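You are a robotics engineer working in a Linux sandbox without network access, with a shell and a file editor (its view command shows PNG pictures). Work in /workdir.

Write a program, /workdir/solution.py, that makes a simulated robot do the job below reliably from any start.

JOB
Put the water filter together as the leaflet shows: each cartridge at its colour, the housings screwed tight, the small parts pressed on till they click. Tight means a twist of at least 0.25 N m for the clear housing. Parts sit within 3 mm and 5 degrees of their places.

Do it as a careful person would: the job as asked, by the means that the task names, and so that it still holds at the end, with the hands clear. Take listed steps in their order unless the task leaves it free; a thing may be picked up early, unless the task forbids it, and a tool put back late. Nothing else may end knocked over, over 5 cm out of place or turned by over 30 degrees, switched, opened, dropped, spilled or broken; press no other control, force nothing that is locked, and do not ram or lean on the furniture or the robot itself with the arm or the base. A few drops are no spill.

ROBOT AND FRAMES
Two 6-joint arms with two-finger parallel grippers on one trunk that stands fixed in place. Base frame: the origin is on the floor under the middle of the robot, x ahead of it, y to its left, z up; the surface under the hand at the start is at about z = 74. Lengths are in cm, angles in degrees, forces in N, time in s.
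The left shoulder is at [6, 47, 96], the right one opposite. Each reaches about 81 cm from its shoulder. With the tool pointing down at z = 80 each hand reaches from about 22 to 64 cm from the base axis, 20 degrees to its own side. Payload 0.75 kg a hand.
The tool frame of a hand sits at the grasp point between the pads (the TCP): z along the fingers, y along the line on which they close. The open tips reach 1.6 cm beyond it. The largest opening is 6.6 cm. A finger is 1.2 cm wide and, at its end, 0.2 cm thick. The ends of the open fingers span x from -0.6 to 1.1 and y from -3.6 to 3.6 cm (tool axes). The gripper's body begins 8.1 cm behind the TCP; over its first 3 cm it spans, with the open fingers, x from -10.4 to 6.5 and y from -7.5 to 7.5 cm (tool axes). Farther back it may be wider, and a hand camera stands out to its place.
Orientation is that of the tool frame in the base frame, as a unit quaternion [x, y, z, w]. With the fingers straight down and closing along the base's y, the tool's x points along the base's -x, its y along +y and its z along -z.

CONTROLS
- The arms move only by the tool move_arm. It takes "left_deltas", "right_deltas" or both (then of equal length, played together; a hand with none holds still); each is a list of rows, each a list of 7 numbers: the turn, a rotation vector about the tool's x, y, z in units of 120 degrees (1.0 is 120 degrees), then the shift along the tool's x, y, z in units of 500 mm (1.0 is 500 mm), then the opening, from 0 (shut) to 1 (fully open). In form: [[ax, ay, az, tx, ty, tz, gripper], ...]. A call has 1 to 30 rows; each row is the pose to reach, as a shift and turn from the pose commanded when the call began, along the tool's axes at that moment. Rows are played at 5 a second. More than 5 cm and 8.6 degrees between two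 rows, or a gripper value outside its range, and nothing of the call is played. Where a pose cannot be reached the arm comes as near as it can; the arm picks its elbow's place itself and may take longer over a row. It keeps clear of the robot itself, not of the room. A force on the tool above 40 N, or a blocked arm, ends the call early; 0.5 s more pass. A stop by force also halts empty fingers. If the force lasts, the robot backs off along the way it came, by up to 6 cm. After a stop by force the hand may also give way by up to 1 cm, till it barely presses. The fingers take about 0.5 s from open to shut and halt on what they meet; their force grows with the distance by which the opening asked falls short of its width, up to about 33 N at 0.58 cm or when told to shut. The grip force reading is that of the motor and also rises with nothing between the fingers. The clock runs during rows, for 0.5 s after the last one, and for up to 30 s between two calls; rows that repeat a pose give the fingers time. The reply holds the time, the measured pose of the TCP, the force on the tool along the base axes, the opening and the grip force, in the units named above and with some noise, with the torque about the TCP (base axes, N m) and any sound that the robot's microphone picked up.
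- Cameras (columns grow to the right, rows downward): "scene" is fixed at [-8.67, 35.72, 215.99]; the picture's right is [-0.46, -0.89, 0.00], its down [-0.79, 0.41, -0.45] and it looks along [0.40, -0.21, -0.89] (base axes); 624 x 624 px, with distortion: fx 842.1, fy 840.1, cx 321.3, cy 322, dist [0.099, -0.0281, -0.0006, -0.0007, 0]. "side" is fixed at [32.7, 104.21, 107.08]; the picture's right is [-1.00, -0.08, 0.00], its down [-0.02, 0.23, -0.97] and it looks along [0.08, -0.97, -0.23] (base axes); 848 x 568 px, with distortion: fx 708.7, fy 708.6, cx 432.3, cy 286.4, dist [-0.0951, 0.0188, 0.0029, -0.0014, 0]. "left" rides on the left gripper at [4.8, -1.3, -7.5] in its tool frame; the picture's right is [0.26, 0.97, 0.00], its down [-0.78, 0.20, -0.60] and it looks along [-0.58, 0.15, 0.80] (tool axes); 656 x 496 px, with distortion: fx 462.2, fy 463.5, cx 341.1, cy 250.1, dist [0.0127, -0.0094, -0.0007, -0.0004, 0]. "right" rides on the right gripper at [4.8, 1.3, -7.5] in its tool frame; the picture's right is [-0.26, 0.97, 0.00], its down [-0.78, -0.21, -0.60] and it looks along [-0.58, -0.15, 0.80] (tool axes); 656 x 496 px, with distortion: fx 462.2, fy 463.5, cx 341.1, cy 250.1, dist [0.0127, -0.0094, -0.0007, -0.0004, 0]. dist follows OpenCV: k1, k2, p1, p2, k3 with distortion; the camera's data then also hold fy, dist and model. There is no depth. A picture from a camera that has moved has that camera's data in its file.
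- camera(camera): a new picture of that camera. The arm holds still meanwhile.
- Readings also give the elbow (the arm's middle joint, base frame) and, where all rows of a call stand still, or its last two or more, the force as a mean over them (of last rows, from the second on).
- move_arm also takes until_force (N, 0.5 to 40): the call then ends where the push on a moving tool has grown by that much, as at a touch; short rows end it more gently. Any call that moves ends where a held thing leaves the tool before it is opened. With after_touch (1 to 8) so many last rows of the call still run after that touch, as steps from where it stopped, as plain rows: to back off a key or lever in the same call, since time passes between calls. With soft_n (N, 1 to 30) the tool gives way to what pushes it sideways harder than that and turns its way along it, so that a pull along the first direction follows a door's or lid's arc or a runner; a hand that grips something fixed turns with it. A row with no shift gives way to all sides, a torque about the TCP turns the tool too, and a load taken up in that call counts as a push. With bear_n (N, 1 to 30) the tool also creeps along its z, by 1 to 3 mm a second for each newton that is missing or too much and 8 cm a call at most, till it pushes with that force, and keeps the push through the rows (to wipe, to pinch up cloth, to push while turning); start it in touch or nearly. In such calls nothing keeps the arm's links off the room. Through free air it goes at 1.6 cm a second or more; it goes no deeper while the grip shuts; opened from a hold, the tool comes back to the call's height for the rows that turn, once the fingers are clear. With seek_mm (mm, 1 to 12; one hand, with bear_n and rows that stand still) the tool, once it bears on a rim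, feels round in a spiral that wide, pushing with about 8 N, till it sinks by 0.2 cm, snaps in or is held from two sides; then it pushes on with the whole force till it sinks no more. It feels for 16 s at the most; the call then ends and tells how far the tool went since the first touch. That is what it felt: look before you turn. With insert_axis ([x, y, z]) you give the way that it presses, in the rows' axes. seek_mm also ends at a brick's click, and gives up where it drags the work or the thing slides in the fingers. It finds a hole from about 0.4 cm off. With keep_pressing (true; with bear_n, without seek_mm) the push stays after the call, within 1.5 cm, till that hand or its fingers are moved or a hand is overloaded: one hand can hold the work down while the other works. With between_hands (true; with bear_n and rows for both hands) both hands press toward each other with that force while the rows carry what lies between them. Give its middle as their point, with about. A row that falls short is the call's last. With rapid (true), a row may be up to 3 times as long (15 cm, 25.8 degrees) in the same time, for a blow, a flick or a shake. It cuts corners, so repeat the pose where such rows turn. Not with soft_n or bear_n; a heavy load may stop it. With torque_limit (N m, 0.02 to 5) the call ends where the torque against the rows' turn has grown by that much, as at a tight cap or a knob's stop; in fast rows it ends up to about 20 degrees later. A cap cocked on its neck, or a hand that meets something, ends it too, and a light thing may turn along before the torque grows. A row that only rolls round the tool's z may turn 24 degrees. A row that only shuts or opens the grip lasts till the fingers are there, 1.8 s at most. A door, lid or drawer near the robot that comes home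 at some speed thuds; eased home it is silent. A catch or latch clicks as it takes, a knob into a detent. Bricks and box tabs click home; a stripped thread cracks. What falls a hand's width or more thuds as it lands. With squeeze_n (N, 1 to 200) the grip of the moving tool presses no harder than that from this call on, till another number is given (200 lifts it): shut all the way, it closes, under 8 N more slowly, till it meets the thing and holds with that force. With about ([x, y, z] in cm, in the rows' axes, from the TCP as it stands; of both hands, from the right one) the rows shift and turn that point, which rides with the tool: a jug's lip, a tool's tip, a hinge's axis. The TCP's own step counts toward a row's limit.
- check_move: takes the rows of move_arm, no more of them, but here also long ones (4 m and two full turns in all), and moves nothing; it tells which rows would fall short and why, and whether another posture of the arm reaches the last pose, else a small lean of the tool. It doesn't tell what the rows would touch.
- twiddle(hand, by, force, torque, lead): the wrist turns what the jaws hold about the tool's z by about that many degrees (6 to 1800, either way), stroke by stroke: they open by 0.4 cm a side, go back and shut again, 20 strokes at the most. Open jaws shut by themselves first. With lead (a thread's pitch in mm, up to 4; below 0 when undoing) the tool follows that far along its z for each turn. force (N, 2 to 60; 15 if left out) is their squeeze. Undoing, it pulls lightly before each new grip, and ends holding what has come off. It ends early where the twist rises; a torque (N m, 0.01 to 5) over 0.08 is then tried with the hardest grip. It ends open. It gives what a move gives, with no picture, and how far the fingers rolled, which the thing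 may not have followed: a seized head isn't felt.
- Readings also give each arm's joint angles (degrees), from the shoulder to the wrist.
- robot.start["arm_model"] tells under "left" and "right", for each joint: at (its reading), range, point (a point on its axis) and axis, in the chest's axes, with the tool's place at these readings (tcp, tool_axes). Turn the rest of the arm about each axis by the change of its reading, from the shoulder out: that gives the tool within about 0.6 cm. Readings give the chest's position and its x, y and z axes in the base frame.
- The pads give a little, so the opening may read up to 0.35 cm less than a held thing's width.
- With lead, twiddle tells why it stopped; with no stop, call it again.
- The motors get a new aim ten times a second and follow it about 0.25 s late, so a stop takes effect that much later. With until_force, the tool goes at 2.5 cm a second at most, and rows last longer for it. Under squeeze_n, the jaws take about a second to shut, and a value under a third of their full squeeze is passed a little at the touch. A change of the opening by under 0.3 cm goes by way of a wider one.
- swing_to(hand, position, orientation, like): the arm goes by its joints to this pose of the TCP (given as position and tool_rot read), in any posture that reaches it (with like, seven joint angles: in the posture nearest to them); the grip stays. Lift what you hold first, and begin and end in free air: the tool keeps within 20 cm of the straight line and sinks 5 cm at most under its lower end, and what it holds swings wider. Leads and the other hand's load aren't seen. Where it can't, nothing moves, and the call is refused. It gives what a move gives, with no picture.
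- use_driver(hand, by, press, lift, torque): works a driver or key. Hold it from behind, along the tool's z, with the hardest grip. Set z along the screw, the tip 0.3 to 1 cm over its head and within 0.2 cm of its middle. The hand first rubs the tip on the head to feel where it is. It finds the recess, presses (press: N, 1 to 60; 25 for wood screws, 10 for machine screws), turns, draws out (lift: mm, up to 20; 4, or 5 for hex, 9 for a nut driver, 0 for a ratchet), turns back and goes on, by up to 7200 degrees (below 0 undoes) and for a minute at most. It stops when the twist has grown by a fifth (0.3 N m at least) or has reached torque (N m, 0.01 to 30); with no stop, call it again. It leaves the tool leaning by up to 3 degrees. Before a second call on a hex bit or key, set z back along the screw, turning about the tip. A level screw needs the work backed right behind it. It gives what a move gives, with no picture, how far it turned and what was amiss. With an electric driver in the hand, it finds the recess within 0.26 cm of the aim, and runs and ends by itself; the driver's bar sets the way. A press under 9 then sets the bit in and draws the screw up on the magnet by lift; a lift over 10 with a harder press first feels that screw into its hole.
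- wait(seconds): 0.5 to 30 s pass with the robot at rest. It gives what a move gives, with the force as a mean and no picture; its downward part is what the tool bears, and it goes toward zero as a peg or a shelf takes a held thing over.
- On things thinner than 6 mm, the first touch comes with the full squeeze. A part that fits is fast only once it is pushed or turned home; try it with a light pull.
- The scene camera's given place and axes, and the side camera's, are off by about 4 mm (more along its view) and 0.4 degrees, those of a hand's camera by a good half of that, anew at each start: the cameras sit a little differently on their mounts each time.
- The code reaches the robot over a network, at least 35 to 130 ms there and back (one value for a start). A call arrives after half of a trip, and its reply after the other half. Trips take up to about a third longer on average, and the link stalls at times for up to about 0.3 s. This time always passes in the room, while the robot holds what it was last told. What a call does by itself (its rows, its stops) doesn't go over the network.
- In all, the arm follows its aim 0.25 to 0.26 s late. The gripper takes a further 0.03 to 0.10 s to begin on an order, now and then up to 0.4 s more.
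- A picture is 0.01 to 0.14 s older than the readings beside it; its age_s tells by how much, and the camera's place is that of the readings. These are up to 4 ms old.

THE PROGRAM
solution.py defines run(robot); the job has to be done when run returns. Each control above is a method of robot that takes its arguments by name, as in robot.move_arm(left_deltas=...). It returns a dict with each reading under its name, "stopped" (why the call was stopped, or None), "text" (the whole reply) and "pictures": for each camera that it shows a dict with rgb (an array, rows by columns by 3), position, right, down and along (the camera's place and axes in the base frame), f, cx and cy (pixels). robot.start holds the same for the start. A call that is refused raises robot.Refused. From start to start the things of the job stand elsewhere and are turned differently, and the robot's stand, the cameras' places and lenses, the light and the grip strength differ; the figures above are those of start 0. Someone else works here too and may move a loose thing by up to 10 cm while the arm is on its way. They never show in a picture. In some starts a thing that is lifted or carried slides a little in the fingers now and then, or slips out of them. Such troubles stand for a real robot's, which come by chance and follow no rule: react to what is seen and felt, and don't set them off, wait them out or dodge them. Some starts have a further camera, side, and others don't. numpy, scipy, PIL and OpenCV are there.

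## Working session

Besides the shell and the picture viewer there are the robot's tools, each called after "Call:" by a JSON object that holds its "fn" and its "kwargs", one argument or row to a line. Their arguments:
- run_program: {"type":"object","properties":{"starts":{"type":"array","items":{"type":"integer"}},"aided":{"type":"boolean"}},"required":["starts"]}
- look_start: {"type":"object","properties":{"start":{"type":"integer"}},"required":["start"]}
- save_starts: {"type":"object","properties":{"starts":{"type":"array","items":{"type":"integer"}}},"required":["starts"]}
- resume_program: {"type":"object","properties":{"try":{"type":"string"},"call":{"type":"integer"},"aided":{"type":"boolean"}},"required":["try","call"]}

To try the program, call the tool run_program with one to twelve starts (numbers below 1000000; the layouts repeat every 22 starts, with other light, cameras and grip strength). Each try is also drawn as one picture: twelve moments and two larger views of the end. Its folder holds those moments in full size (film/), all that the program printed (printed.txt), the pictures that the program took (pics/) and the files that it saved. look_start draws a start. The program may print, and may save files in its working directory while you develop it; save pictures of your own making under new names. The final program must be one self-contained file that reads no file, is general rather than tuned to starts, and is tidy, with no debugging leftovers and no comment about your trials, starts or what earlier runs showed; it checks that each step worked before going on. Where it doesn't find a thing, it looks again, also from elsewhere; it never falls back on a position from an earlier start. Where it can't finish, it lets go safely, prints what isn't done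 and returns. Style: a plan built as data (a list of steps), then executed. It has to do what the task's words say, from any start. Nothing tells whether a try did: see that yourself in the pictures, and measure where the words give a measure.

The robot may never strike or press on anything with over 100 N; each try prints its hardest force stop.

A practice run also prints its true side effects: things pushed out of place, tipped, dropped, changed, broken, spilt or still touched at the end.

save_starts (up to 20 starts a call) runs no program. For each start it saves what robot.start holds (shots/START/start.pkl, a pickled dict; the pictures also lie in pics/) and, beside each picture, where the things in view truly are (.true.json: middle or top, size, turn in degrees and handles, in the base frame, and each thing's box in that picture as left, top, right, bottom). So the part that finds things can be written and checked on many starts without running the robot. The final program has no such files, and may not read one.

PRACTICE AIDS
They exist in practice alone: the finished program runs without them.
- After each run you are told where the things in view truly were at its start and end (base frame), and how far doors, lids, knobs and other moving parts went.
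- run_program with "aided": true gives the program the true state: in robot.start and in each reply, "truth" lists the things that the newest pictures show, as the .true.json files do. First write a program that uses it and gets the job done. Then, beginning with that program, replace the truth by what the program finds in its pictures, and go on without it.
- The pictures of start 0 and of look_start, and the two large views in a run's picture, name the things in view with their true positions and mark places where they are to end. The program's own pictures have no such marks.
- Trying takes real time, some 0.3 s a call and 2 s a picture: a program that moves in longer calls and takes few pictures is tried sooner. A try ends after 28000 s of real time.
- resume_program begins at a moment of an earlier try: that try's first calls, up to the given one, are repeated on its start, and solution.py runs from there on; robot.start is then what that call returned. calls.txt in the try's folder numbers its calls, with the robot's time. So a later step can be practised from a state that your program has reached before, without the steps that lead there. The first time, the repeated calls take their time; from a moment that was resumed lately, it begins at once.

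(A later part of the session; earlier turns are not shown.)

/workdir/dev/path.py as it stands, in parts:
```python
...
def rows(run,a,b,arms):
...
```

View /workdir/pics/s.png

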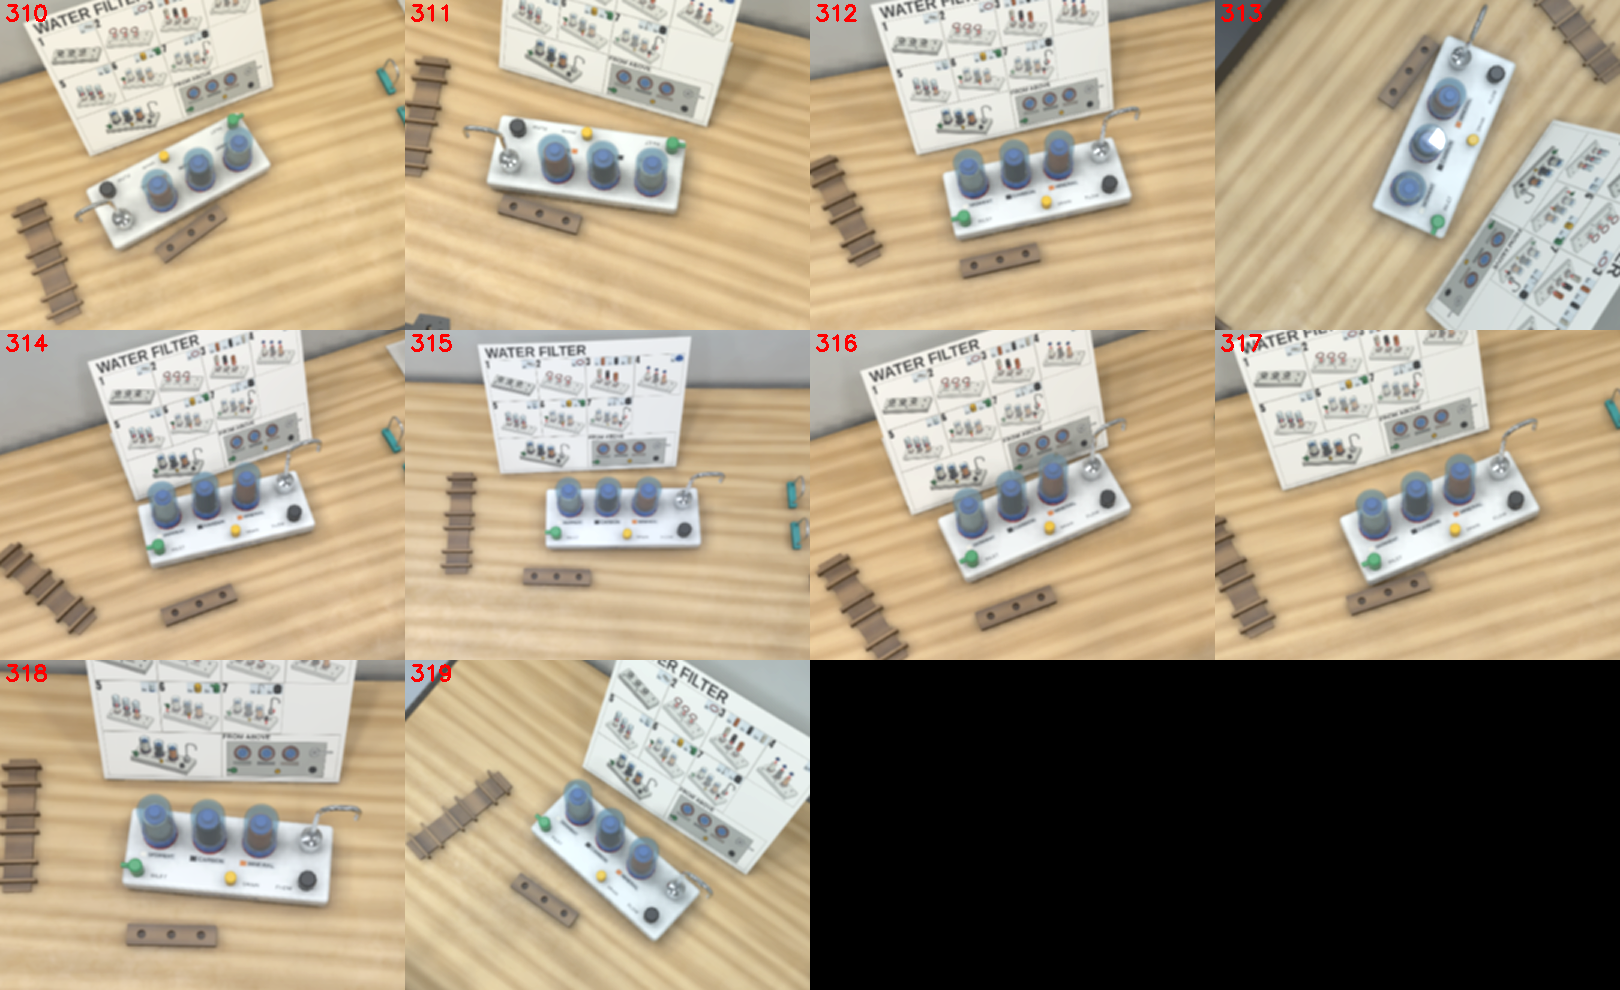

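```bash
cd /workdir; cat > /tmp/chk.py <<'E'
import numpy as np
# base x y turn | seals | cartridges (sediment, carbon, mineral) | caps | housings | spout x y turn | knob | elbow x y turn
D={310:"58.4 14.5 99|55.2 19.0 58.0 2.3 56.6 10.7|57.9 2.2 56.6 10.6 55.2 19.0|56.6 10.6 55.3 19.0 57.9 2.2|57.9 2.3 56.5 10.7 55.1 19.1|52.9 29.7 98|60.2 28.5|65.5 -0.1 100",
311:"55.3 13.4 98|53.3 9.6 52.2 17.9 54.4 1.2|54.5 1.1 53.3 9.6 52.2 18.0|53.4 9.5 52.2 17.9 54.5 1.1|54.4 1.2 52.1 18.0 53.3 9.6|50.1 28.7 100|57.5 27.3|61.9 -1.5 99",
312:"56.6 8.8 -90|59.1 20.7 59.1 3.8 59.1 12.3|59.1 20.8 59.1 12.4 59.1 3.9|59.0 12.4 59.1 3.8 59.0 20.9|59.1 12.3 59.1 3.8 59.1 20.8|59.6 -7.0 -90|52.6 -4.7|52.0 24.4 -91",
313:"56.2 12.8 103|56.4 0.6 52.7 17.1 54.6 8.9|56.4 0.6 54.6 8.9 52.7 17.1|56.4 0.6 52.8 17.1 54.7 8.8|56.4 0.6 54.5 8.9 52.7 17.2|49.8 27.6 103|57.2 26.9|64.1 -1.4 103",
314:"59.4 7.1 -97|62.3 10.3 63.3 18.7 61.3 1.9|63.3 18.7 62.3 10.4 61.3 2.0|61.2 1.9 63.3 18.7 62.2 10.4|61.3 1.9 62.3 10.3 63.3 18.8|60.5 -8.9 -98|53.9 -5.8|56.7 23.2 -97",
315:"57.8 -15.6 -88|60.2 -12.1 59.9 -3.6 60.5 -20.6|60.0 -3.6 60.3 -12.0 60.5 -20.6|60.3 -12.0 60.6 -20.6 60.1 -3.6|60.2 -12.0 59.9 -3.5 60.4 -20.5|61.3 -31.3 -89|54.2 -29.2|52.7 -0.1 -89",
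316:"59.7 8.8 -87|61.5 20.9 62.5 4.0 61.9 12.5|61.4 21.0 62.0 12.5 62.5 4.1|61.4 20.9 62.4 4.1 61.9 12.6|62.5 4.0 62.0 12.5 61.5 21.0|63.6 -6.8 -88|56.5 -4.9|54.2 24.1 -88",
317:"59.7 -14.8 -85|61.0 -2.6 62.6 -19.6 61.9 -11.1|61.1 -2.7 61.9 -11.1 62.7 -19.6|61.2 -2.7 62.0 -11.1 62.7 -19.6|62.6 -19.5 61.1 -2.6 61.9 -11.1|64.1 -30.3 -84|56.9 -28.6|53.7 0.3 -86",
318:"57.6 9.7 -94|61.0 21.4 59.8 4.5 60.3 13.0|61.0 21.5 60.4 13.0 59.7 4.6|60.4 13.0 59.7 4.6 61.0 21.4|60.4 13.0 59.8 4.5 61.1 21.4|59.5 -6.4 -92|52.6 -3.5|54.3 25.6 -95",
319:"63.7 17.0 -97|65.5 11.7 67.6 28.5 66.5 20.1|67.6 28.6 66.5 20.2 65.5 11.8|67.6 28.5 65.4 11.7 66.5 20.2|65.5 11.7 66.6 20.1 67.7 28.5|64.6 0.9 -96|57.9 4.1|61.1 33.0 -98"}
S=np.array([-12+2.5j,-3.5+2.5j,5+2.5j]); rows=[]
for s,t in D.items():
    g=[np.array(x.split(),float) for x in t.split('|')]; b=g[0][0]+1j*g[0][1]; u=np.exp(1j*np.radians(g[0][2]))
    loc=lambda v:(v[0::2]+1j*v[1::2]-b)/u
    e=[np.abs(loc(g[k])[:,None]-S).min(1).max() for k in (1,3,4)]+[np.abs(loc(g[2])-S).max()]
    o=[loc(g[k][:2])[0] for k in (5,6,7)]; rows.append(o)
    print(s,'seal/cap/housing/cartridge mm',np.round(np.array(e)*10,1),np.round(o,2),'turns',g[5][2]-g[0][2],g[7][2]-g[0][2])
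o=np.array(rows); print('spread mm',np.round(np.abs(o-o.mean(0)).max(0)*10,1))
E
python /tmp/chk.py
for s in 310 311 312 313 314 315 316 317 318 319; do echo -n "$s: "; awk '{if($4=="move_arm"||$4=="swing_to"){n++} else {if(n>=16) printf "%d@%d ",n,$1; n=0}} END{print ""}' runs/043_start$s/calls.txt; done; ls runs/043_start313/pics | tail -150 | grep png | tr '\n' ' '
```

```text
310 seal/cap/housing/cartridge mm [2.  1.6 1.  1.3] [ 15.87+3.05j  13.55-3.97j -15.53-4.73j] turns -1.0 1.0
311 seal/cap/housing/cartridge mm [1.3 1.3 1.  0.7] [ 15.87+3.02j  13.46-4.11j -15.67-4.46j] turns 2.0 1.0
312 seal/cap/housing/cartridge mm [1.  1.4 0.  1. ] [ 15.8+3.j   13.5-4.j  -15.6-4.6j] turns 0.0 -1.0
313 seal/cap/housing/cartridge mm [0.9 1.6 1.1 0.9] [ 15.86+2.91j  13.51-4.15j -15.61-4.5j ] turns 0.0 0.0
314 seal/cap/housing/cartridge mm [0.7 1.7 1.  1.7] [ 15.75+3.04j  13.47-3.89j -15.65-4.64j] turns -1.0 0.0
315 seal/cap/housing/cartridge mm [0.9 2.3 0.7 1.4] [ 15.81+2.95j  13.47-4.07j -15.67-4.56j] turns -1.0 -1.0
316 seal/cap/housing/cartridge mm [1.4 2.1 1.1 1.9] [ 15.78+3.08j  13.51-3.91j -15.57-4.69j] turns -1.0 -1.0
317 seal/cap/housing/cartridge mm [1.5 1.1 0.7 0.8] [ 15.82+3.03j  13.5 -3.99j -15.57-4.66j] turns 1.0 -1.0
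318 seal/cap/housing/cartridge mm [1.2 1.2 1.9 0.8] [ 15.93+3.02j  13.52-4.07j -15.63-4.4j ] turns 2.0 -1.0
319 seal/cap/housing/cartridge mm [1.3 1.8 1.2 1.1] [ 15.87+2.86j  13.51-4.18j -15.56-4.53j] turns 1.0 -1.0
spread mm [1.4 1.5 1.8]
310: 28@462 38@503 33@539 38@624 38@665 33@701 28@828 28@859 23@885 16@1079 
311: 38@464 38@505 33@541 28@634 28@665 28@696 28@787 28@818 23@844 
312: 38@429 38@470 33@506 28@596 28@627 28@658 28@752 28@783 23@809 
313: 38@464 38@505 33@541 33@637 28@668 23@694 28@787 28@818 18@839 16@1051 
314: 38@444 38@485 33@521 33@620 33@656 28@687 28@784 28@815 33@851 
315: 43@574 43@620 38@746 43@792 38@833 33@924 28@955 23@981 28@1053 28@1084 23@1110 
316: 38@396 53@452 43@498 33@594 33@630 28@661 28@756 28@787 23@813 
317: 16@116 53@654 53@710 48@761 28@829 33@865 28@896 28@967 33@1003 28@1034 
318: 38@415 38@456 33@492 28@561 33@597 28@628 28@724 28@755 23@781 
319: 38@515 38@556 28@587 33@687 33@723 28@754 33@852 33@888 28@919 
579_right.png 581_right.png 585_right.png 586_scene.png 589_right.png 592_right.png 595_right.png 597_scene.png 598_right.png 607_left.png 609_left.png 611_left.png 612_scene.png 615_left.png 618_left.png 621_left.png 623_scene.png 624_left.png 634_left.png 639_left.png 641_left.png 676_left.png 679_left.png 709_left.png 711_left.png 736_left.png 738_left.png 742_right.png 743_scene.png 746_right.png 751_right.png 754_right.png 756_scene.png 757_right.png 766_left.png 768_left.png 770_left.png 771_scene.png 774_left.png 778_left.png 781_left.png 783_scene.png 784_left.png 793_left.png 798_left.png 800_left.png 830_left.png 832_left.png 862_left.png 864_left.png 883_left.png 885_left.png 891_scene.png 902_left.png 904_left.png 909_scene.png 921_left.png 923_left.png 926_scene.png 937_left.png 939_left.png 942_scene.png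 955_left.png 957_left.png 961_right.png 963_right.png 966_scene.png 979_right.png 981_right.png 985_left.png 987_left.png 988_scene.png 991_left.png 995_left.png 998_left.png 
```

View /workdir/runs/043_start315/film.png

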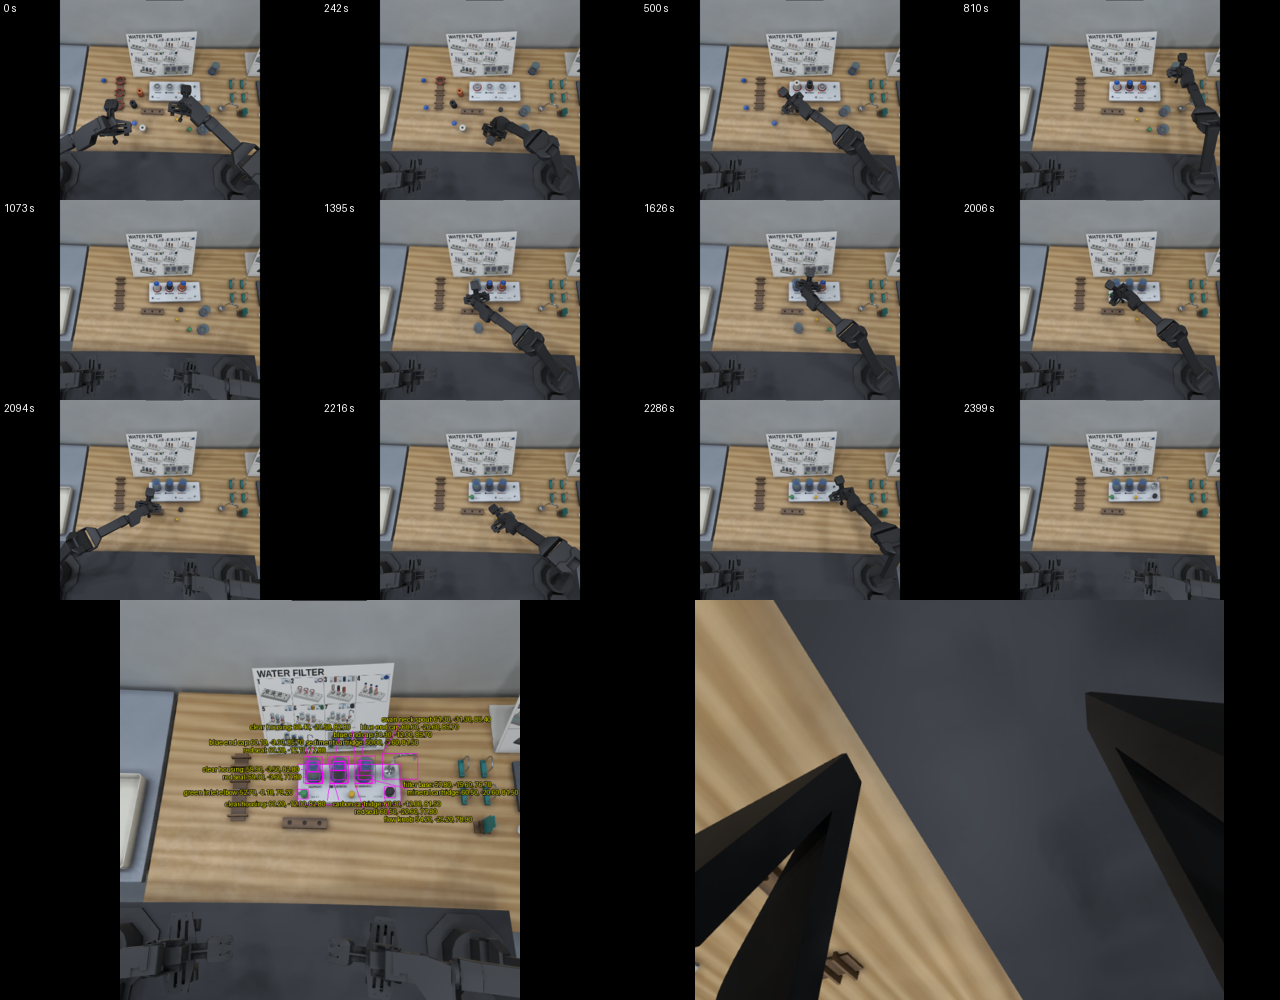

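```bash
cd /workdir; python - <<'E'
import cv2,glob,numpy as np
fs=sorted(glob.glob('runs/043_start313/pics/1[2-5]??_*.png'))
fs=[f for f in fs if 'scene' not in f]
print([f.split('/')[-1][:-4] for f in fs])
ims=[]
for f in fs[-72:]:
    a=cv2.imread(f)[::-1,::-1]; a=np.clip((a/np.percentile(a,99))**.8*245,0,255).astype(np.uint8); a=cv2.resize(a,(218,165),interpolation=cv2.INTER_AREA); cv2.putText(a,f.split('/')[-1][:6],(2,14),0,.5,(0,0,255),2); ims.append(a)
while len(ims)%9: ims.append(ims[0]*0)
cv2.imwrite('pics/s.png',np.vstack([np.hstack(ims[i:i+9]) for i in range(0,len(ims),9)]))
E
awk '$1>=1240{printf "%s ",($4=="camera"?"["$1"]":($4=="swing_to"?"S":"."))}' runs/043_start313/calls.txt
```

```text
['1201_left', '1203_left', '1205_left', '1209_left', '1213_left', '1216_left', '1219_left', '1233_left', '1235_left', '1242_left', '1244_left', '1248_left', '1252_left', '1255_left', '1258_left', '1267_left', '1269_left', '1271_left', '1275_left', '1279_left', '1282_left', '1285_left', '1298_left', '1300_left', '1307_left', '1309_left', '1313_left', '1318_left', '1321_left', '1324_left', '1333_left', '1335_left', '1337_left', '1341_left', '1346_left', '1349_left', '1352_left', '1365_left', '1367_left', '1374_left', '1376_left', '1380_left', '1384_left', '1387_left', '1390_left', '1398_left', '1400_left', '1402_left', '1406_left', '1410_left', '1413_left', '1417_left', '1430_left', '1432_left', '1439_left', '1441_left', '1445_left', '1450_left', '1453_left', '1457_left', '1465_left', '1467_left', '1469_left', '1473_left', '1477_left', '1480_left', '1483_left', '1492_left', '1498_left', '1511_left', '1513_left', '1516_right', '1518_right', '1523_right', '1527_right', '1530_right', '1534_right', '1543_left', '1545_left', '1549_left', '1554_left', '1557_left', '1560_left', '1569_left',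 '1578_left', '1591_left', '1593_left']
[1240] . . . . . . . . . . . . [1253] . [1255] . . . . [1260] . [1262] . [1264] [1265] . . [1268] . . . . [1273] . . [1276] . [1278] [1279] . . . . . . . . [1288] . [1290] . [1292] [1293] . . [1296] . . . . [1301] . . [1304] . [1306] [1307] . . . . . . . . . . . . [1320] . [1322] . . . . [1327] . [1329] . [1331] [1332] . . [1335] . . . [1339] . . [1342] . [1344] [1345] . . . . . . . [1353] . [1355] . [1357] [1358] . . [1361] . . . [1365] . . [1368] . . [1371] [1372] . . . . . . . . . . . . [1385] . [1387] . . . . [1392] . [1394] . [1396] [1397] . . [1400] . . . . [1405] . . [1408] . . [1411] [1412] . . . . . . . [1420] . [1422] . [1424] [1425] . . [1428] . . . [1432] . . [1435] . [1437] [1438] . . . . . . . . [1447] . . . . . [1453] . . . . . . . . . . . . [1466] . [1468] . . [1471] . [1473] [1474] . . . [1478] . . . [1482] . . [1485] . . [1488] [1489] . . . . . . . . [1498] . [1500] [1501] . . [1504] . . . . [1509] . . [1512] . [1514] [1515] . . . . . . . . [1524] . . . . . . . . [1533] . . . . . . . . . . . . [1546] . [1548] . 
```

View /workdir/pics/s.png

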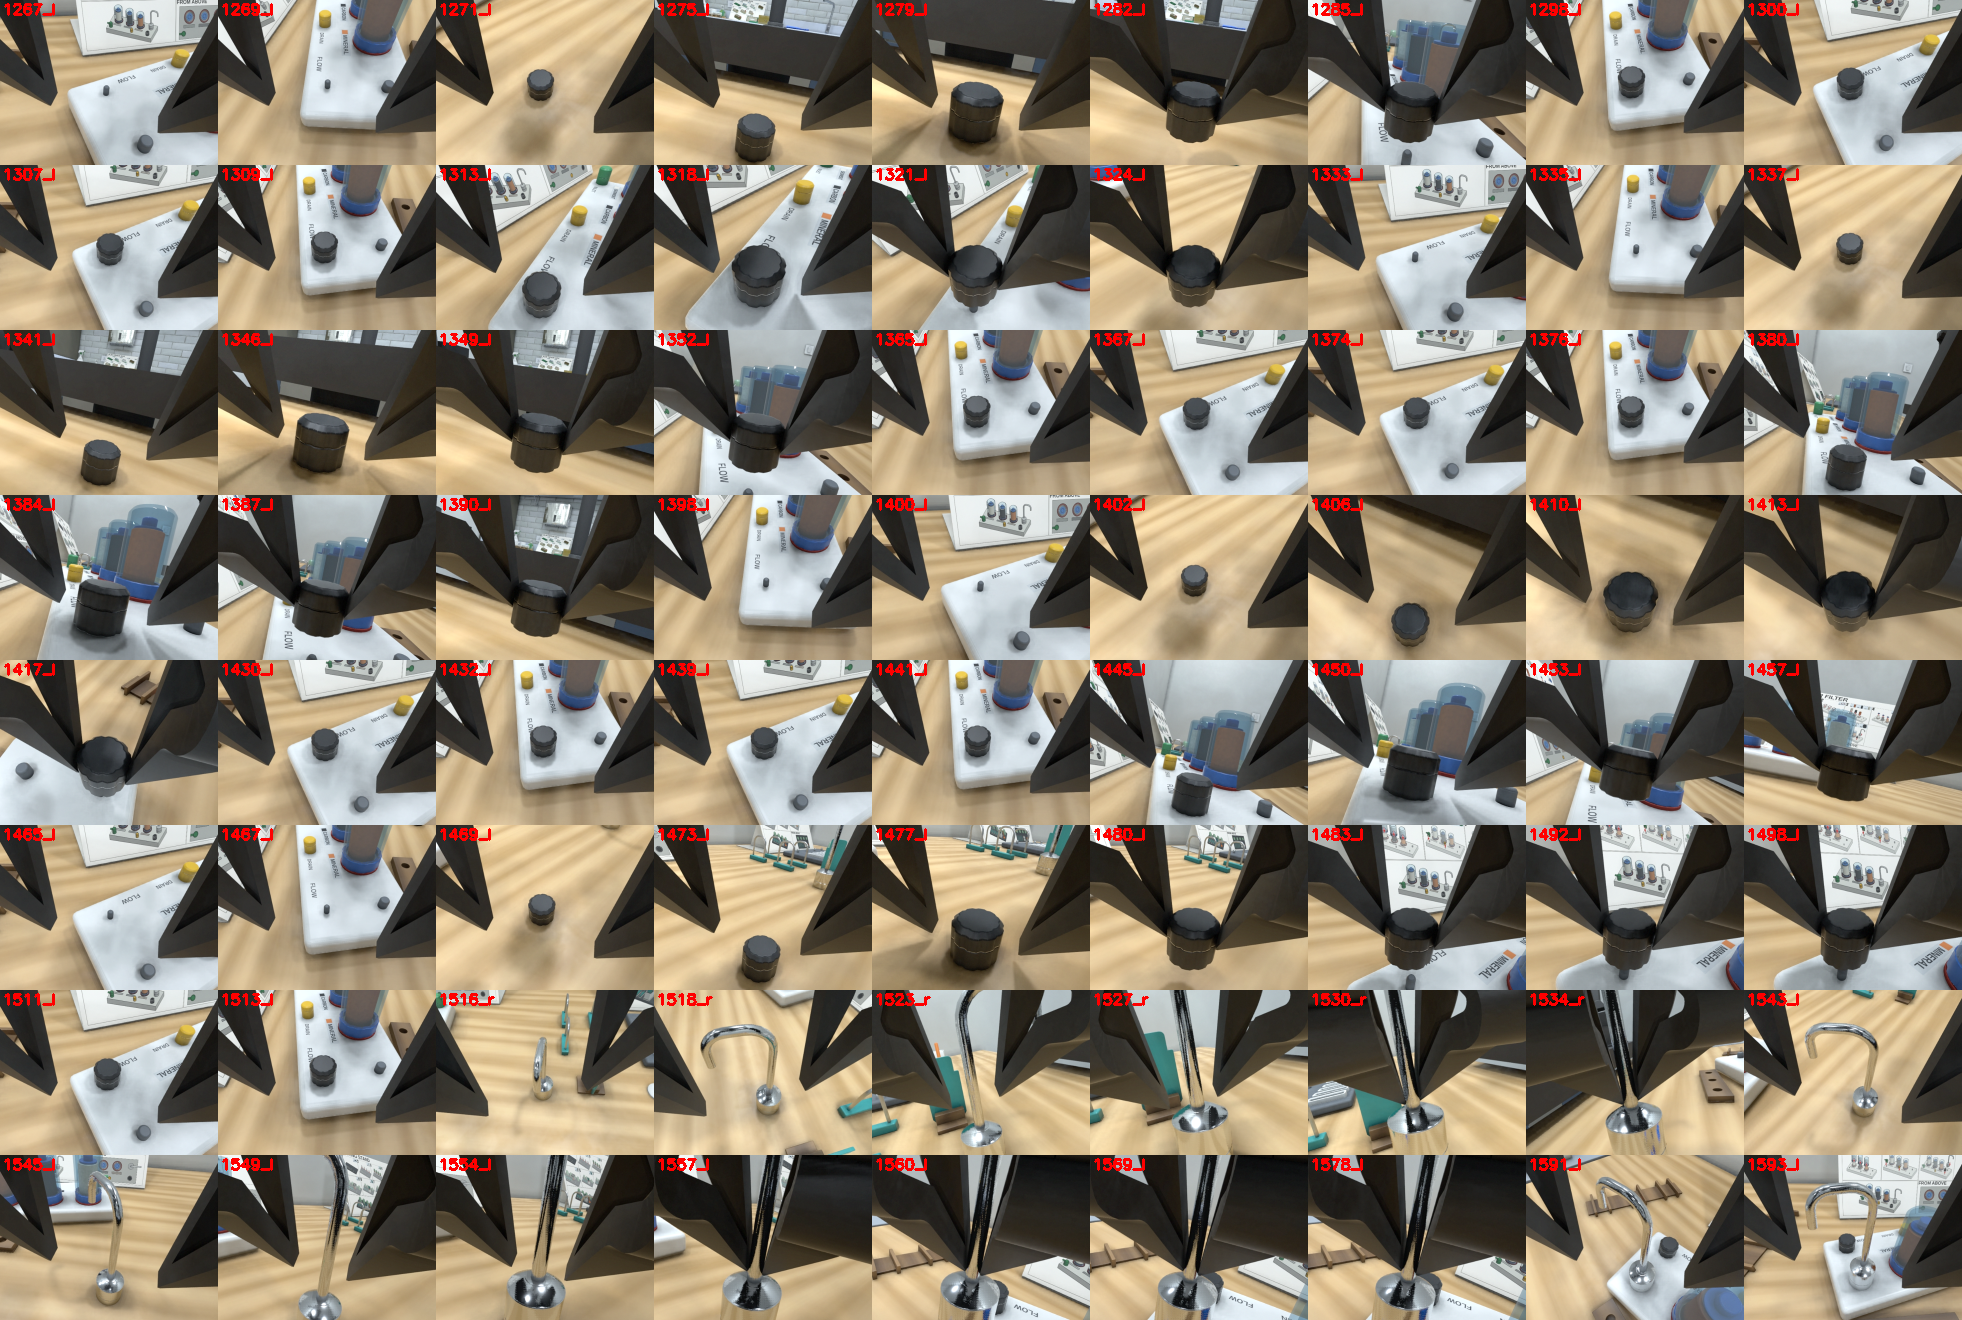

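```bash
cd /workdir; ls runs/043_start313/pics/12[2-6]?_left.png | tr '\n' ' '; python - <<'E'
import cv2,glob,numpy as np
rows=[]
for ns in ((1233,1300,1367,1432,1511),(1235,1298,1365,1430,1513)):
  ims=[]
  for n in ns:
    a=cv2.imread(f'runs/043_start313/pics/{n}_left.png')[::-1,::-1]; a=np.clip((a/np.percentile(a,99))**.55*245,0,255).astype(np.uint8)
    a=cv2.resize(a[170:320,260:390],None,fx=3,fy=3,interpolation=cv2.INTER_CUBIC); cv2.putText(a,str(n),(2,20),0,.7,(0,0,255),2); ims.append(a)
  rows.append(np.hstack(ims))
cv2.imwrite('pics/s.png',np.vstack(rows))
E
cat runs/043_start313/pics/1300_left.json | head -40; grep -h "seated black knob" runs/03[2-6]_*/log.txt | cut -c1-120
```

```text
runs/043_start313/pics/1233_left.png runs/043_start313/pics/1235_left.png runs/043_start313/pics/1242_left.png runs/043_start313/pics/1244_left.png runs/043_start313/pics/1248_left.png runs/043_start313/pics/1252_left.png runs/043_start313/pics/1255_left.png runs/043_start313/pics/1258_left.png runs/043_start313/pics/1267_left.png runs/043_start313/pics/1269_left.png {"position": [47.25, 29.55, 93.28], "right": [0.2398, 0.9707, 0.0124], "down": [0.777, -0.1996, 0.597], "along": [0.5819, -0.1335, -0.8022], "f": 462.2, "cx": 341.1, "cy": 250.1, "fy": 463.5, "dist": [0.0127, -0.0094, -0.0007, -0.0004, 0], "model": "radial", "age_s": 0.024}1002 seated black knob [0.03 -0.00 0.02] [-0.00 0.00 -0.00] 0.54 0.64
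1119 seated black knob [0.02 0.02 0.00] [-0.00 0.00 -0.00] 0.67 0.68
 900 seated black knob [0.01 0.02 0.02] [-0.00 -0.00 0.00] 0.65 0.69
1063 seated black knob [0.00 -0.00 0.02] [-0.00 0.00 0.00] 0.59 0.66
 998 seated black knob [0.02 -0.04 0.04] [-0.00 -0.00 -0.00] 0.70 0.69
 848 seated black knob [0.03 0.00 0.06] [-0.00 -0.00 0.00] 0.68 0.68
1028 seated black knob [0.00 0.01 -0.05] [-0.00 -0.00 -0.00] 0.60 0.68
1038 seated black knob [-0.01 -0.02 -0.08] [0.00 0.00 0.00] 0.66 0.70
1066 seated black knob [-0.01 -0.06 -0.00] [-0.00 -0.00 -0.00] 0.67 0.70
 924 seated black knob [0.01 0.02 0.01] [-0.00 0.00 0.00] 0.66 0.69
 966 seated black knob [-0.03 -0.05 -0.10] [-0.00 -0.00 -0.00] 0.66 0.71
1081 seated black knob [-0.01 -0.01 -0.03] [0.00 -0.00 0.00] 0.61 0.68
 938 seated black knob [0.07 -0.03 0.05] [-0.00 -0.00 -0.00] 0.59 0.69
1055 seated black knob [0.02 -0.01 0.00] [0.00 -0.00 0.00] 0.67 0.70
1154 seated black knob [0.01 -0.01 0.05] [-0.00 0.00 0.00] 0.66 0.67
1055 seated black knob [0.04 0.01 -0.02] [-0.00 0.00 0.00] 0.63 0.64
 970 seated black knob [0.04 0.02 0.08] [-0.00 -0.00 -0.00] 0.72 0.66
1038 seated black knob [-0.01 -0.01 -0.04] [-0.00 0.00 -0.00] 0.59 0.69
1023 seated black knob [0.05 0.00 -0.01] [0.00 0.00 -0.00] 0.68 0.68
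 872 seated black knob [-0.04 -0.03 0.01] [-0.00 0.00 -0.00] 0.66 0.67
1064 seated black knob [-0.03 -0.01 -0.04] [0.00 0.00 -0.00] 0.65 0.67
1097 seated black knob [-0.05 -0.02 -0.07] [-0.00 0.00 -0.00] 0.62 0.71
1192 seated black knob [-0.02 0.01 0.02] [-0.00 -0.00 -0.00] 0.66 0.69
1336 seated black knob [-0.00 -0.01 -0.06] [0.00 0.00 0.00] 0.59 0.70
1016 seated black knob [-0.01 -0.03 -0.04] [0.00 -0.00 0.00] 0.69 0.68
1118 seated black knob [-0.03 0.00 0.00] [-0.00 0.00 -0.00] 0.65 0.72
 993 seated black knob [-0.00 0.03 0.00] [-0.00 -0.00 -0.00] 0.75 0.73
1219 seated black knob [-0.01 0.00 0.06] [-0.00 -0.00 -0.00] 0.68 0.73
1058 seated black knob [-0.03 0.02 -0.03] [-0.00 -0.00 -0.00] 0.72 0.70
1029 seated black knob [0.02 -0.03 -0.02] [0.00 -0.00 -0.00] 0.68 0.71
1060 seated black knob [-0.01 -0.03 0.06] [-0.00 -0.00 0.00] 0.61 0.66
1021 seated black knob [0.04 0.01 0.03] [-0.00 -0.00 -0.00] 0.68 0.70
1104 seated black knob [-0.05 -0.01 0.05] [0.00 0.00 0.00] 0.55 0.66
 976 seated black knob [0.02 0.04 -0.04] [-0.00 0.00 0.00] 0.61 0.66
 953 seated black knob [-0.04 -0.02 0.02] [-0.00 0.00 0.00] 0.70 0.70
1147 seated black knob [-0.02 -0.03 -0.04] [-0.00 -0.00 -0.00] 0.66 0.68
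 884 seated black knob [-0.02 -0.02 0.02] [-0.00 0.00 -0.00] 0.69 0.66
1140 seated black knob [-0.04 -0.01 -0.06] [0.00 0.00 0.00] 0.68 0.69
1189 seated black knob [-0.05 -0.02 -0.05] [0.00 0.00 0.00] 0.66 0.69
```

View /workdir/pics/s.png

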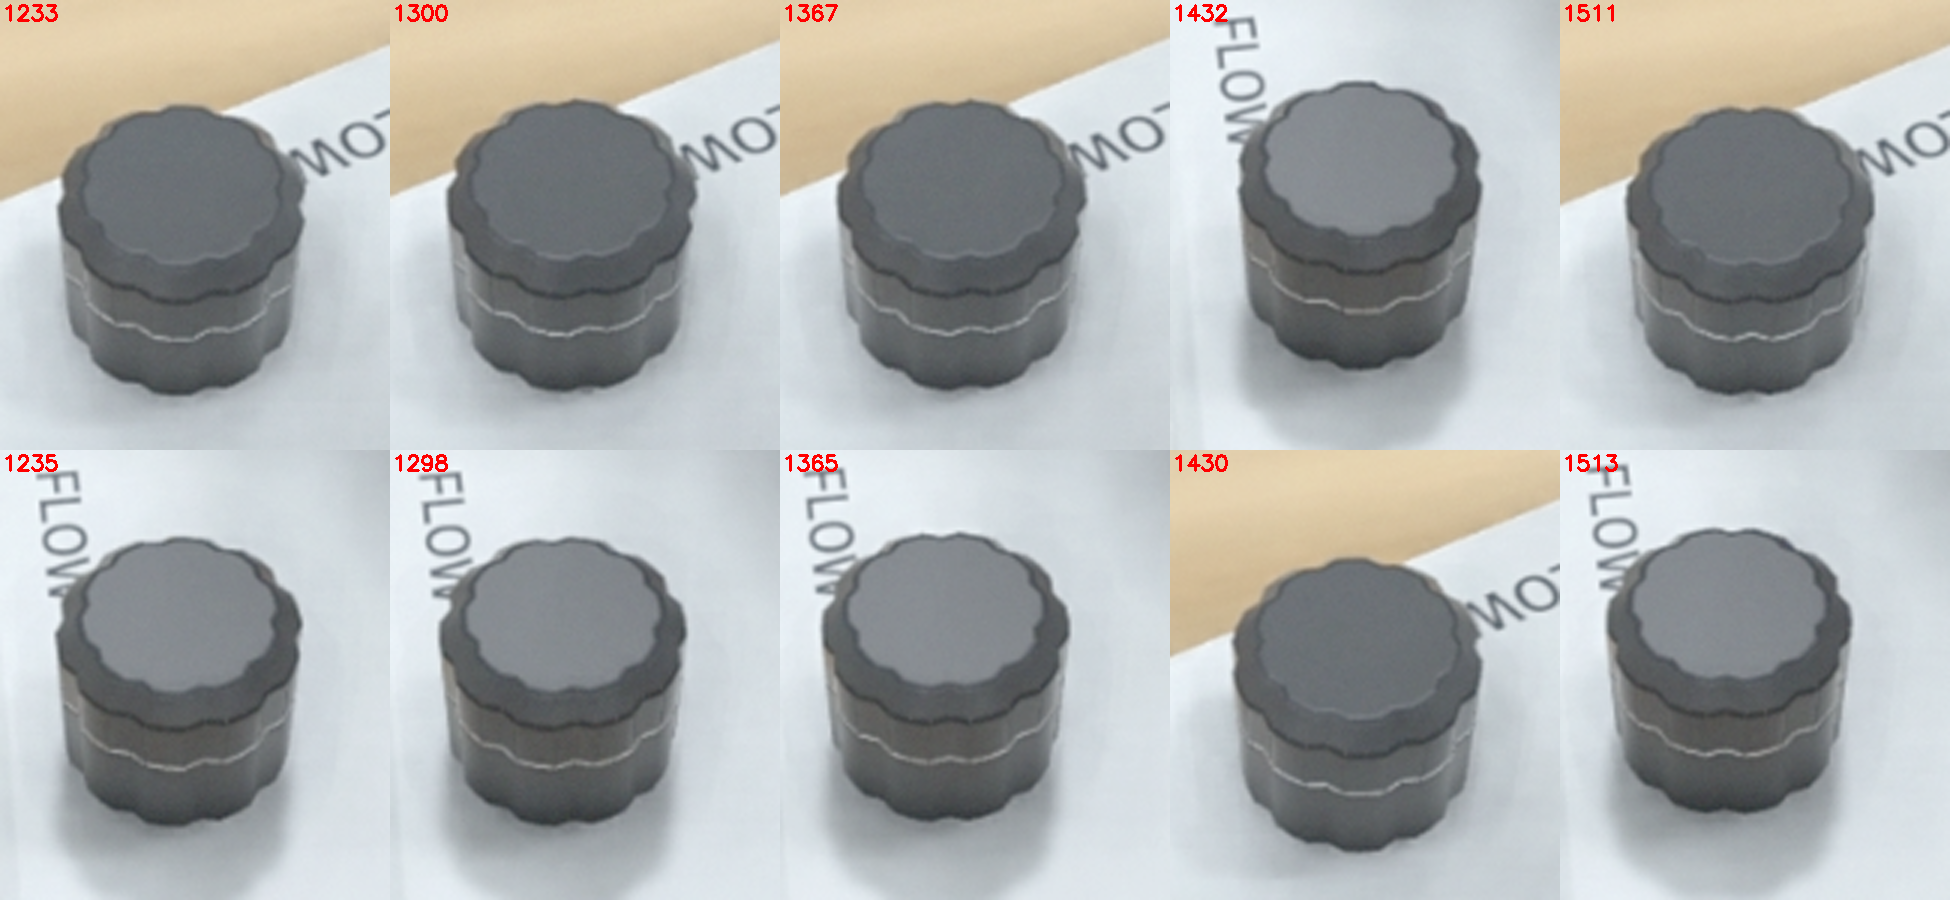

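```bash
cd /workdir; cat src/d_calib.py | sed -n 1,170p; sed -n 1,45p src/c_view.py; ls runs/043_start313/pics/0[0-4]?_*.png | xargs -n1 basename | tr '\n' ' '; grep -n -A28 "^def fit_base" src/*.py | cut -d- -f3-
```

```text
# ---------------------------------------------------------------- hand cameras and calibration

# Cuts through a finger in the tool frame: z, from x, to x, and its inner and outer face beyond half the opening.
FINGER = np.array([[1.64, -0.19, 0.79, 0.0, 0.27], [-2.0, -1.44, 1.56, 0.34, 1.73],
                   [-3.6, -2.0, 2.1, 0.45, 2.4], [-4.8, -2.4, 2.8, 0.45, 2.9], [-8.1, -2.4, 2.8, 0.45, 3.0]])


def finger_corners(opening, side):
    """Corners of one finger in the tool frame, indexed by cut, edge (-x, +x) and face (inner, outer)."""
    return np.array([[[(x, side * (opening / 2 + y), cut[0]) for y in cut[3:]] for x in cut[1:3]] for cut in FINGER])


def moved_by(pose, x):
    """A pose shifted by x[:3] and turned by x[3:], both along its parent's axes."""
    return pose[0] + x[:3], rot_vec(x[3:6]) @ pose[1]


class HandCamera:
    """The camera on one gripper: where it is said to sit in the tool frame, and where it truly does."""

    def __init__(self, arm):
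        self.arm = arm
        self.said = self.mount = self.white = None

    def snap(self):
        view = View(self.arm.robot.camera(camera=self.arm.hand)["pictures"][self.arm.hand])
        view.opening, view.q, view.as_read = self.arm.opening, self.arm.q, (view.p, view.R)
        return view

    def look(self):
        view = self.snap()
        self.read_joints(view)
        self.place(view)
        return view

    def read_joints(self, view):
        """The joint readings at the moment of the picture."""
        R = view.as_read[1] @ self.said[1].T
        q = inverse(self.arm.hand, view.as_read[0] - R @ self.said[0], R)
        if np.abs(q - view.q).max() < 3:
            view.q = q

    def place(self, view):
        """Gives the view its true pose and masks the fingers."""
        p, R = view.tool = forward(self.arm.hand, view.q + self.arm.offset)
        view.p, view.R, view.white = p + R @ self.mount[0], R @ self.mount[1], self.white
        hidden = np.zeros(view.clear.shape, np.uint8)
        for side in (-1, 1):
            for front, back in itertools.pairwise(finger_corners(view.opening, side)):
                pixels = view.project(p + np.linspace(front, back, 5).reshape(-1, 3) @ R.T)
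                cv2.fillConvexPoly(hidden, cv2.convexHull(pixels.round().astype(np.int32)), 1)
        view.clear = 1 - cv2.dilate(hidden, np.ones((7, 7), np.uint8)).astype(np.float32)

    def find_fingers(self, views):
        """Finds the mount from the outline of the open fingers, which stands still while the room changes."""
        tools = [forward(self.arm.hand, view.q) for view in views]
        self.said = (np.mean([R.T @ (v.as_read[0] - p) for v, (p, R) in zip(views, tools)], 0),
                     Rotation.from_matrix([R.T @ v.as_read[1] for v, (_, R) in zip(views, tools)]).mean().as_matrix())
        view = copy.copy(views[0])
        self.white = view.white
        image = (np.mean([v.rgb for v in views], 0) / view.white).astype(np.float32)
        points, tangents = [], []
        for side in (-1, 1):
            c = finger_corners(view.opening, side)
            for a, b, low, high in ((c[0, 0, 0], c[0, 1, 0], 0.2, 0.8), (c[0, 0, 0], c[1, 0, 0], 0.06, 0.9),
                                    (c[0, 1, 1], c[1, 1, 1], 0.08, 0.7)):
                points += [a + (b - a) * t for t in np.linspace(low, high, 12)]
                tangents += [b - a] * 12
        points, tangents, x = np.array(points), np.array(tangents), np.zeros(6)

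        def pixels_at(x):
            view.p, view.R = moved_by(self.said, x)
            return view.project(points)

        for reach in (30, 16, 8, 4, 2):
            pixels_at(x)
            pixels, across = view.normals(points, tangents)
            found, weights = view.edges(pixels, across, reach, cv2.GaussianBlur(image, (0, 0), 1) * 0.5, False)
            x, information = refine(lambda x: ((pixels_at(x) - pixels) * across).sum(1) - found, weights * 0.5,
                                    x, np.zeros(6), np.repeat([0.2, 0.25], 3), reach / 2)
        self.mount = moved_by(self.said, x)
        return information


def track_features(views):
    """Spots seen in several views: for each sighting its view, its spot and its ray's slopes."""
    sift, slopes, looks = cv2.SIFT_create(1200, contrastThreshold=0.02), [], []
    for view in views:
        grey = cv2.cvtColor(view.rgb, cv2.COLOR_RGB2GRAY)
        grey = np.clip(grey * (230 / np.percentile(grey, 98)), 0, 255).astype(np.uint8)
        spots, look = sift.detectAndCompute(grey, cv2.erode(view.clear, np.ones((15, 15))).astype(np.uint8))
        slopes.append(view.slopes([s.pt for s in spots]) if spots else np.zeros((0, 2)))
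        looks.append(np.sqrt(look / look.sum(1, keepdims=True)) if spots else np.zeros((0, 128)))
    first = np.r_[0, np.cumsum([len(s) for s in slopes])]
    links = []
    for i, j in itertools.combinations([k for k, s in enumerate(slopes) if len(s) > 20], 2):
        gap = 2 - 2 * looks[i] @ looks[j].T
        nearest = np.partition(gap, 1, axis=1)
        a = np.flatnonzero(nearest[:, 0] < 0.55 * nearest[:, 1])
        b = gap[a].argmin(1)
        if len(a) >= 20:
            agree = cv2.findEssentialMat(slopes[i][a], slopes[j][b], np.eye(3), cv2.RANSAC, 0.999, 0.002)[1]
            links += list(np.c_[first[i] + a, first[j] + b][agree.ravel() > 0])
    graph = coo_matrix((np.ones(len(links)), np.array(links).T), shape=(first[-1],) * 2)
    spot = connected_components(graph, directed=False)[1]
    seen_by = np.repeat(np.arange(len(views)), np.diff(first))
    count = np.bincount(spot)
    keep = ((count >= 3) & (count == np.bincount(np.unique(np.c_[spot, seen_by], axis=0)[:, 0])))[spot]
    return seen_by[keep], np.unique(spot[keep], return_inverse=True)[1], np.vstack(slopes)[keep]


def sum_by(index, values):
    total = np.zeros((index.max() + 1, *values.shape[1:]))
    np.add.at(total, index, values)
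    return total


def calibrate(cameras, tours):
    """Finds the joints' zero errors and the cameras' mounts with which all views agree.
    Gives the spots that were seen, in the room, and the remaining miss in pixels."""
    prior = block_diag(*[block_diag(np.diag(1 / np.array([1, 1, 1, 4, 4, 4]) ** 2.0), camera.find_fingers(tour))
                         for camera, tour in zip(cameras, tours)])
    for camera, tour in zip(cameras, tours):
        for view in tour:
            camera.read_joints(view)
            camera.place(view)
    views = [view for tour in tours for view in tour]
    seen_by, spot, slopes = track_features(views)

    def poses(x):
        found = []
        for camera, tour, y in zip(cameras, tours, x.reshape(-1, 12)):
            at, turned = moved_by(camera.mount, y[6:])
            found += [(p + R @ at, R @ turned) for p, R in (forward(camera.arm.hand, v.q + y[:6]) for v in tour)]
        return (np.array(part)[seen_by] for part in zip(*found))

    x = np.zeros(len(prior))
    p, R = poses(x)
    d = np.einsum("nij,nj->ni", R, np.c_[slopes, np.ones(len(slopes))])
    away = np.eye(3) - d[:, :, None] * d[:, None] / (d ** 2).sum(1)[:, None, None]
    points = np.linalg.solve(sum_by(spot, away) + 1e-4 * np.eye(3), sum_by(spot, away @ p[..., None]))[..., 0]
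    for round_ in range(12):
        p, R = poses(x)
        c = np.einsum("nji,nj->ni", R, points[spot] - p)
        depth = np.maximum(c[:, 2:], 5)
        r = (c[:, :2] / depth - slopes) * 460
        w = 0.3 * (c[:, 2] > 8) / np.sqrt(1 + (norm(r) / max(0.7, 30 * 0.5 ** round_)) ** 2)
        D = np.concatenate([np.eye(2) / depth[..., None], -(c[:, :2] / depth ** 2)[..., None]], 2)
        D *= 460 * w[:, None, None]
        Jp = D @ R.transpose(0, 2, 1)
        Jx = D @ np.stack([np.einsum("nji,nj->ni", R2, points[spot] - p2) - c
                           for p2, R2 in (poses(x + 1e-3 * e) for e in np.eye(len(x)))], -1) / 1e-3
        JpT, rw = Jp.transpose(0, 2, 1), (r * w[:, None])[..., None]
        own = np.linalg.inv(sum_by(spot, JpT @ Jp) + 1e-3 * np.eye(3))
        mixed, pull = sum_by(spot, JpT @ Jx), sum_by(spot, JpT @ rw)
        S = np.einsum("nab,nac->bc", Jx, Jx) - np.einsum("nab,nac->bc", mixed, own @ mixed) + prior
        g = np.einsum("nab,nac->b", Jx, rw) - np.einsum("nab,nac->b", mixed, own @ pull) + prior @ x
        step = -np.linalg.solve(S, g)
        x, points = x + step, points - (own @ (pull + (mixed @ step)[..., None]))[..., 0]
    for camera, tour, y in zip(cameras, tours, x.reshape(-1, 12)):
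        camera.arm.offset, camera.mount = y[:6], moved_by(camera.mount, y[6:])
        for view in tour:
            camera.place(view)
    return points, np.median(norm(r))


# ---------------------------------------------------------------- pictures

class View:
    """A picture, its lens and the pose of its camera."""

    def __init__(self, picture):
        self.rgb = picture["rgb"]
        self.focal = np.array([picture["f"], picture.get("fy", picture["f"])])
        self.centre = np.array([picture["cx"], picture["cy"]])
        self.dist = np.array(picture.get("dist", np.zeros(5)), float)
        self.p = np.array(picture["position"], float)
        u, _, vt = np.linalg.svd(np.array([picture["right"], picture["down"], picture["along"]]).T)
        self.R = u @ vt
        self.size = np.array(self.rgb.shape[1::-1])
        self.clear = np.ones(self.rgb.shape[:2], np.float32)  # 0 where the fingers hide the room
        self.white = np.full(3, np.percentile(self.rgb, 97))

    def project(self, points):
        c = (np.asarray(points) - self.p) @ self.R
        xy = np.clip(c[..., :2] / np.maximum(c[..., 2:], 0.05), -1.6, 1.6)
        x, y, r = xy[..., 0], xy[..., 1], (xy ** 2).sum(-1)
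        k1, k2, p1, p2, _ = self.dist
        s = 1 + k1 * r + k2 * r * r
        bent = np.stack([x * s + 2 * p1 * x * y + p2 * (r + 2 * x * x),
                         y * s + p1 * (r + 2 * y * y) + 2 * p2 * x * y], -1)
        return bent * self.focal + self.centre

    def slopes(self, pixels):
        K = np.array([[self.focal[0], 0, self.centre[0]], [0, self.focal[1], self.centre[1]], [0, 0, 1]])
        return cv2.undistortPoints(np.asarray(pixels, float).reshape(-1, 1, 2), K, self.dist).reshape(-1, 2)

    def sample(self, image, pixels):
        """The image's values at these pixels; zero outside it."""
        flat = np.asarray(pixels, np.float32).reshape(-1, 2)
        padded = np.resize(flat, (len(flat) // 500 + 1, 500, 2))
        values = cv2.remap(image, padded, None, cv2.INTER_LINEAR)
        return values.reshape(-1, *image.shape[2:])[:len(flat)].reshape(*pixels.shape[:-1], *image.shape[2:])

    def tones(self):
        """The picture with the white of the filter's base as 1."""
        return cv2.GaussianBlur((self.rgb / self.white).astype(np.float32), (0, 0), 0.7)

000_left.png 000_right.png 000_scene.png 000_side.png 003_scene.png 006_left.png 009_left.png 011_left.png 013_left.png 016_left.png 018_left.png 020_left.png 026_right.png 029_right.png 031_right.png 033_right.png 036_right.png 038_right.png 040_right.png 043_right.png 045_right.png 049_scene.png src/g_find.py:44:def fit_base(shape, guesses, views, others, wide, rise=0.3):
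    """The base's pose near one of the guesses that suits the views best, and how well it does."""
    found = []
    for (p, R), turn in itertools.product(guesses, np.arange(-2, 3) * wide):
        pose, shifts = (p, rot_z(turn) @ R), grid((wide, wide / 7), (wide, wide / 7), (0, 1))
        scores = sum(edge_scores(view, placed(shape, pose), others, shifts,
                                 max(0.8, wide / 7 * view.focal[0] / norm(view.p - p) / 2)) for view in views)
        found.append((scores.max(), p + shifts[scores.argmax()], pose[1]))
    found.sort(key=lambda item: -item[0])
    return max((fit_shape(shape, item[1:], views, others, [0.3, 0.3, rise, 0.002, 0.002, 1.0], (8, 5, 3, 2))
                for item in found[:2]), key=lambda fit: fit[1])


def read_patches(base, views):
    """The cartridges' colours in the order of the sockets, from the patches printed beside them."""
    def match(colour, socket):
        spot = base[0] + base[1] @ [*np.add(socket, PATCH), 0]
        return sum(view.likeness(COLOURS[colour], view.project(spot + grid((0.3, 0.3), (0.3, 0.3), (0, 1)))).mean()
                   for view in views)

    colours = [colour for kind, colour in PARTS if kind == "cartridge"]
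    return max(itertools.permutations(colours), key=lambda order: sum(map(match, order, SOCKETS)))


def find_leaflet(points, base):
    """The plane that holds most of the spots seen behind the base: its foot, its axes and its size."""
    points = points[(points[:, 2] > base[0][2] + 1.5) & (norm(points - base[0]) < 50)]
    trios = points[np.random.default_rng(0).integers(len(points), size=(300, 3))]
    normals = unit(np.cross(trios[:, 1] - trios[:, 0], trios[:, 2] - trios[:, 0]))
```

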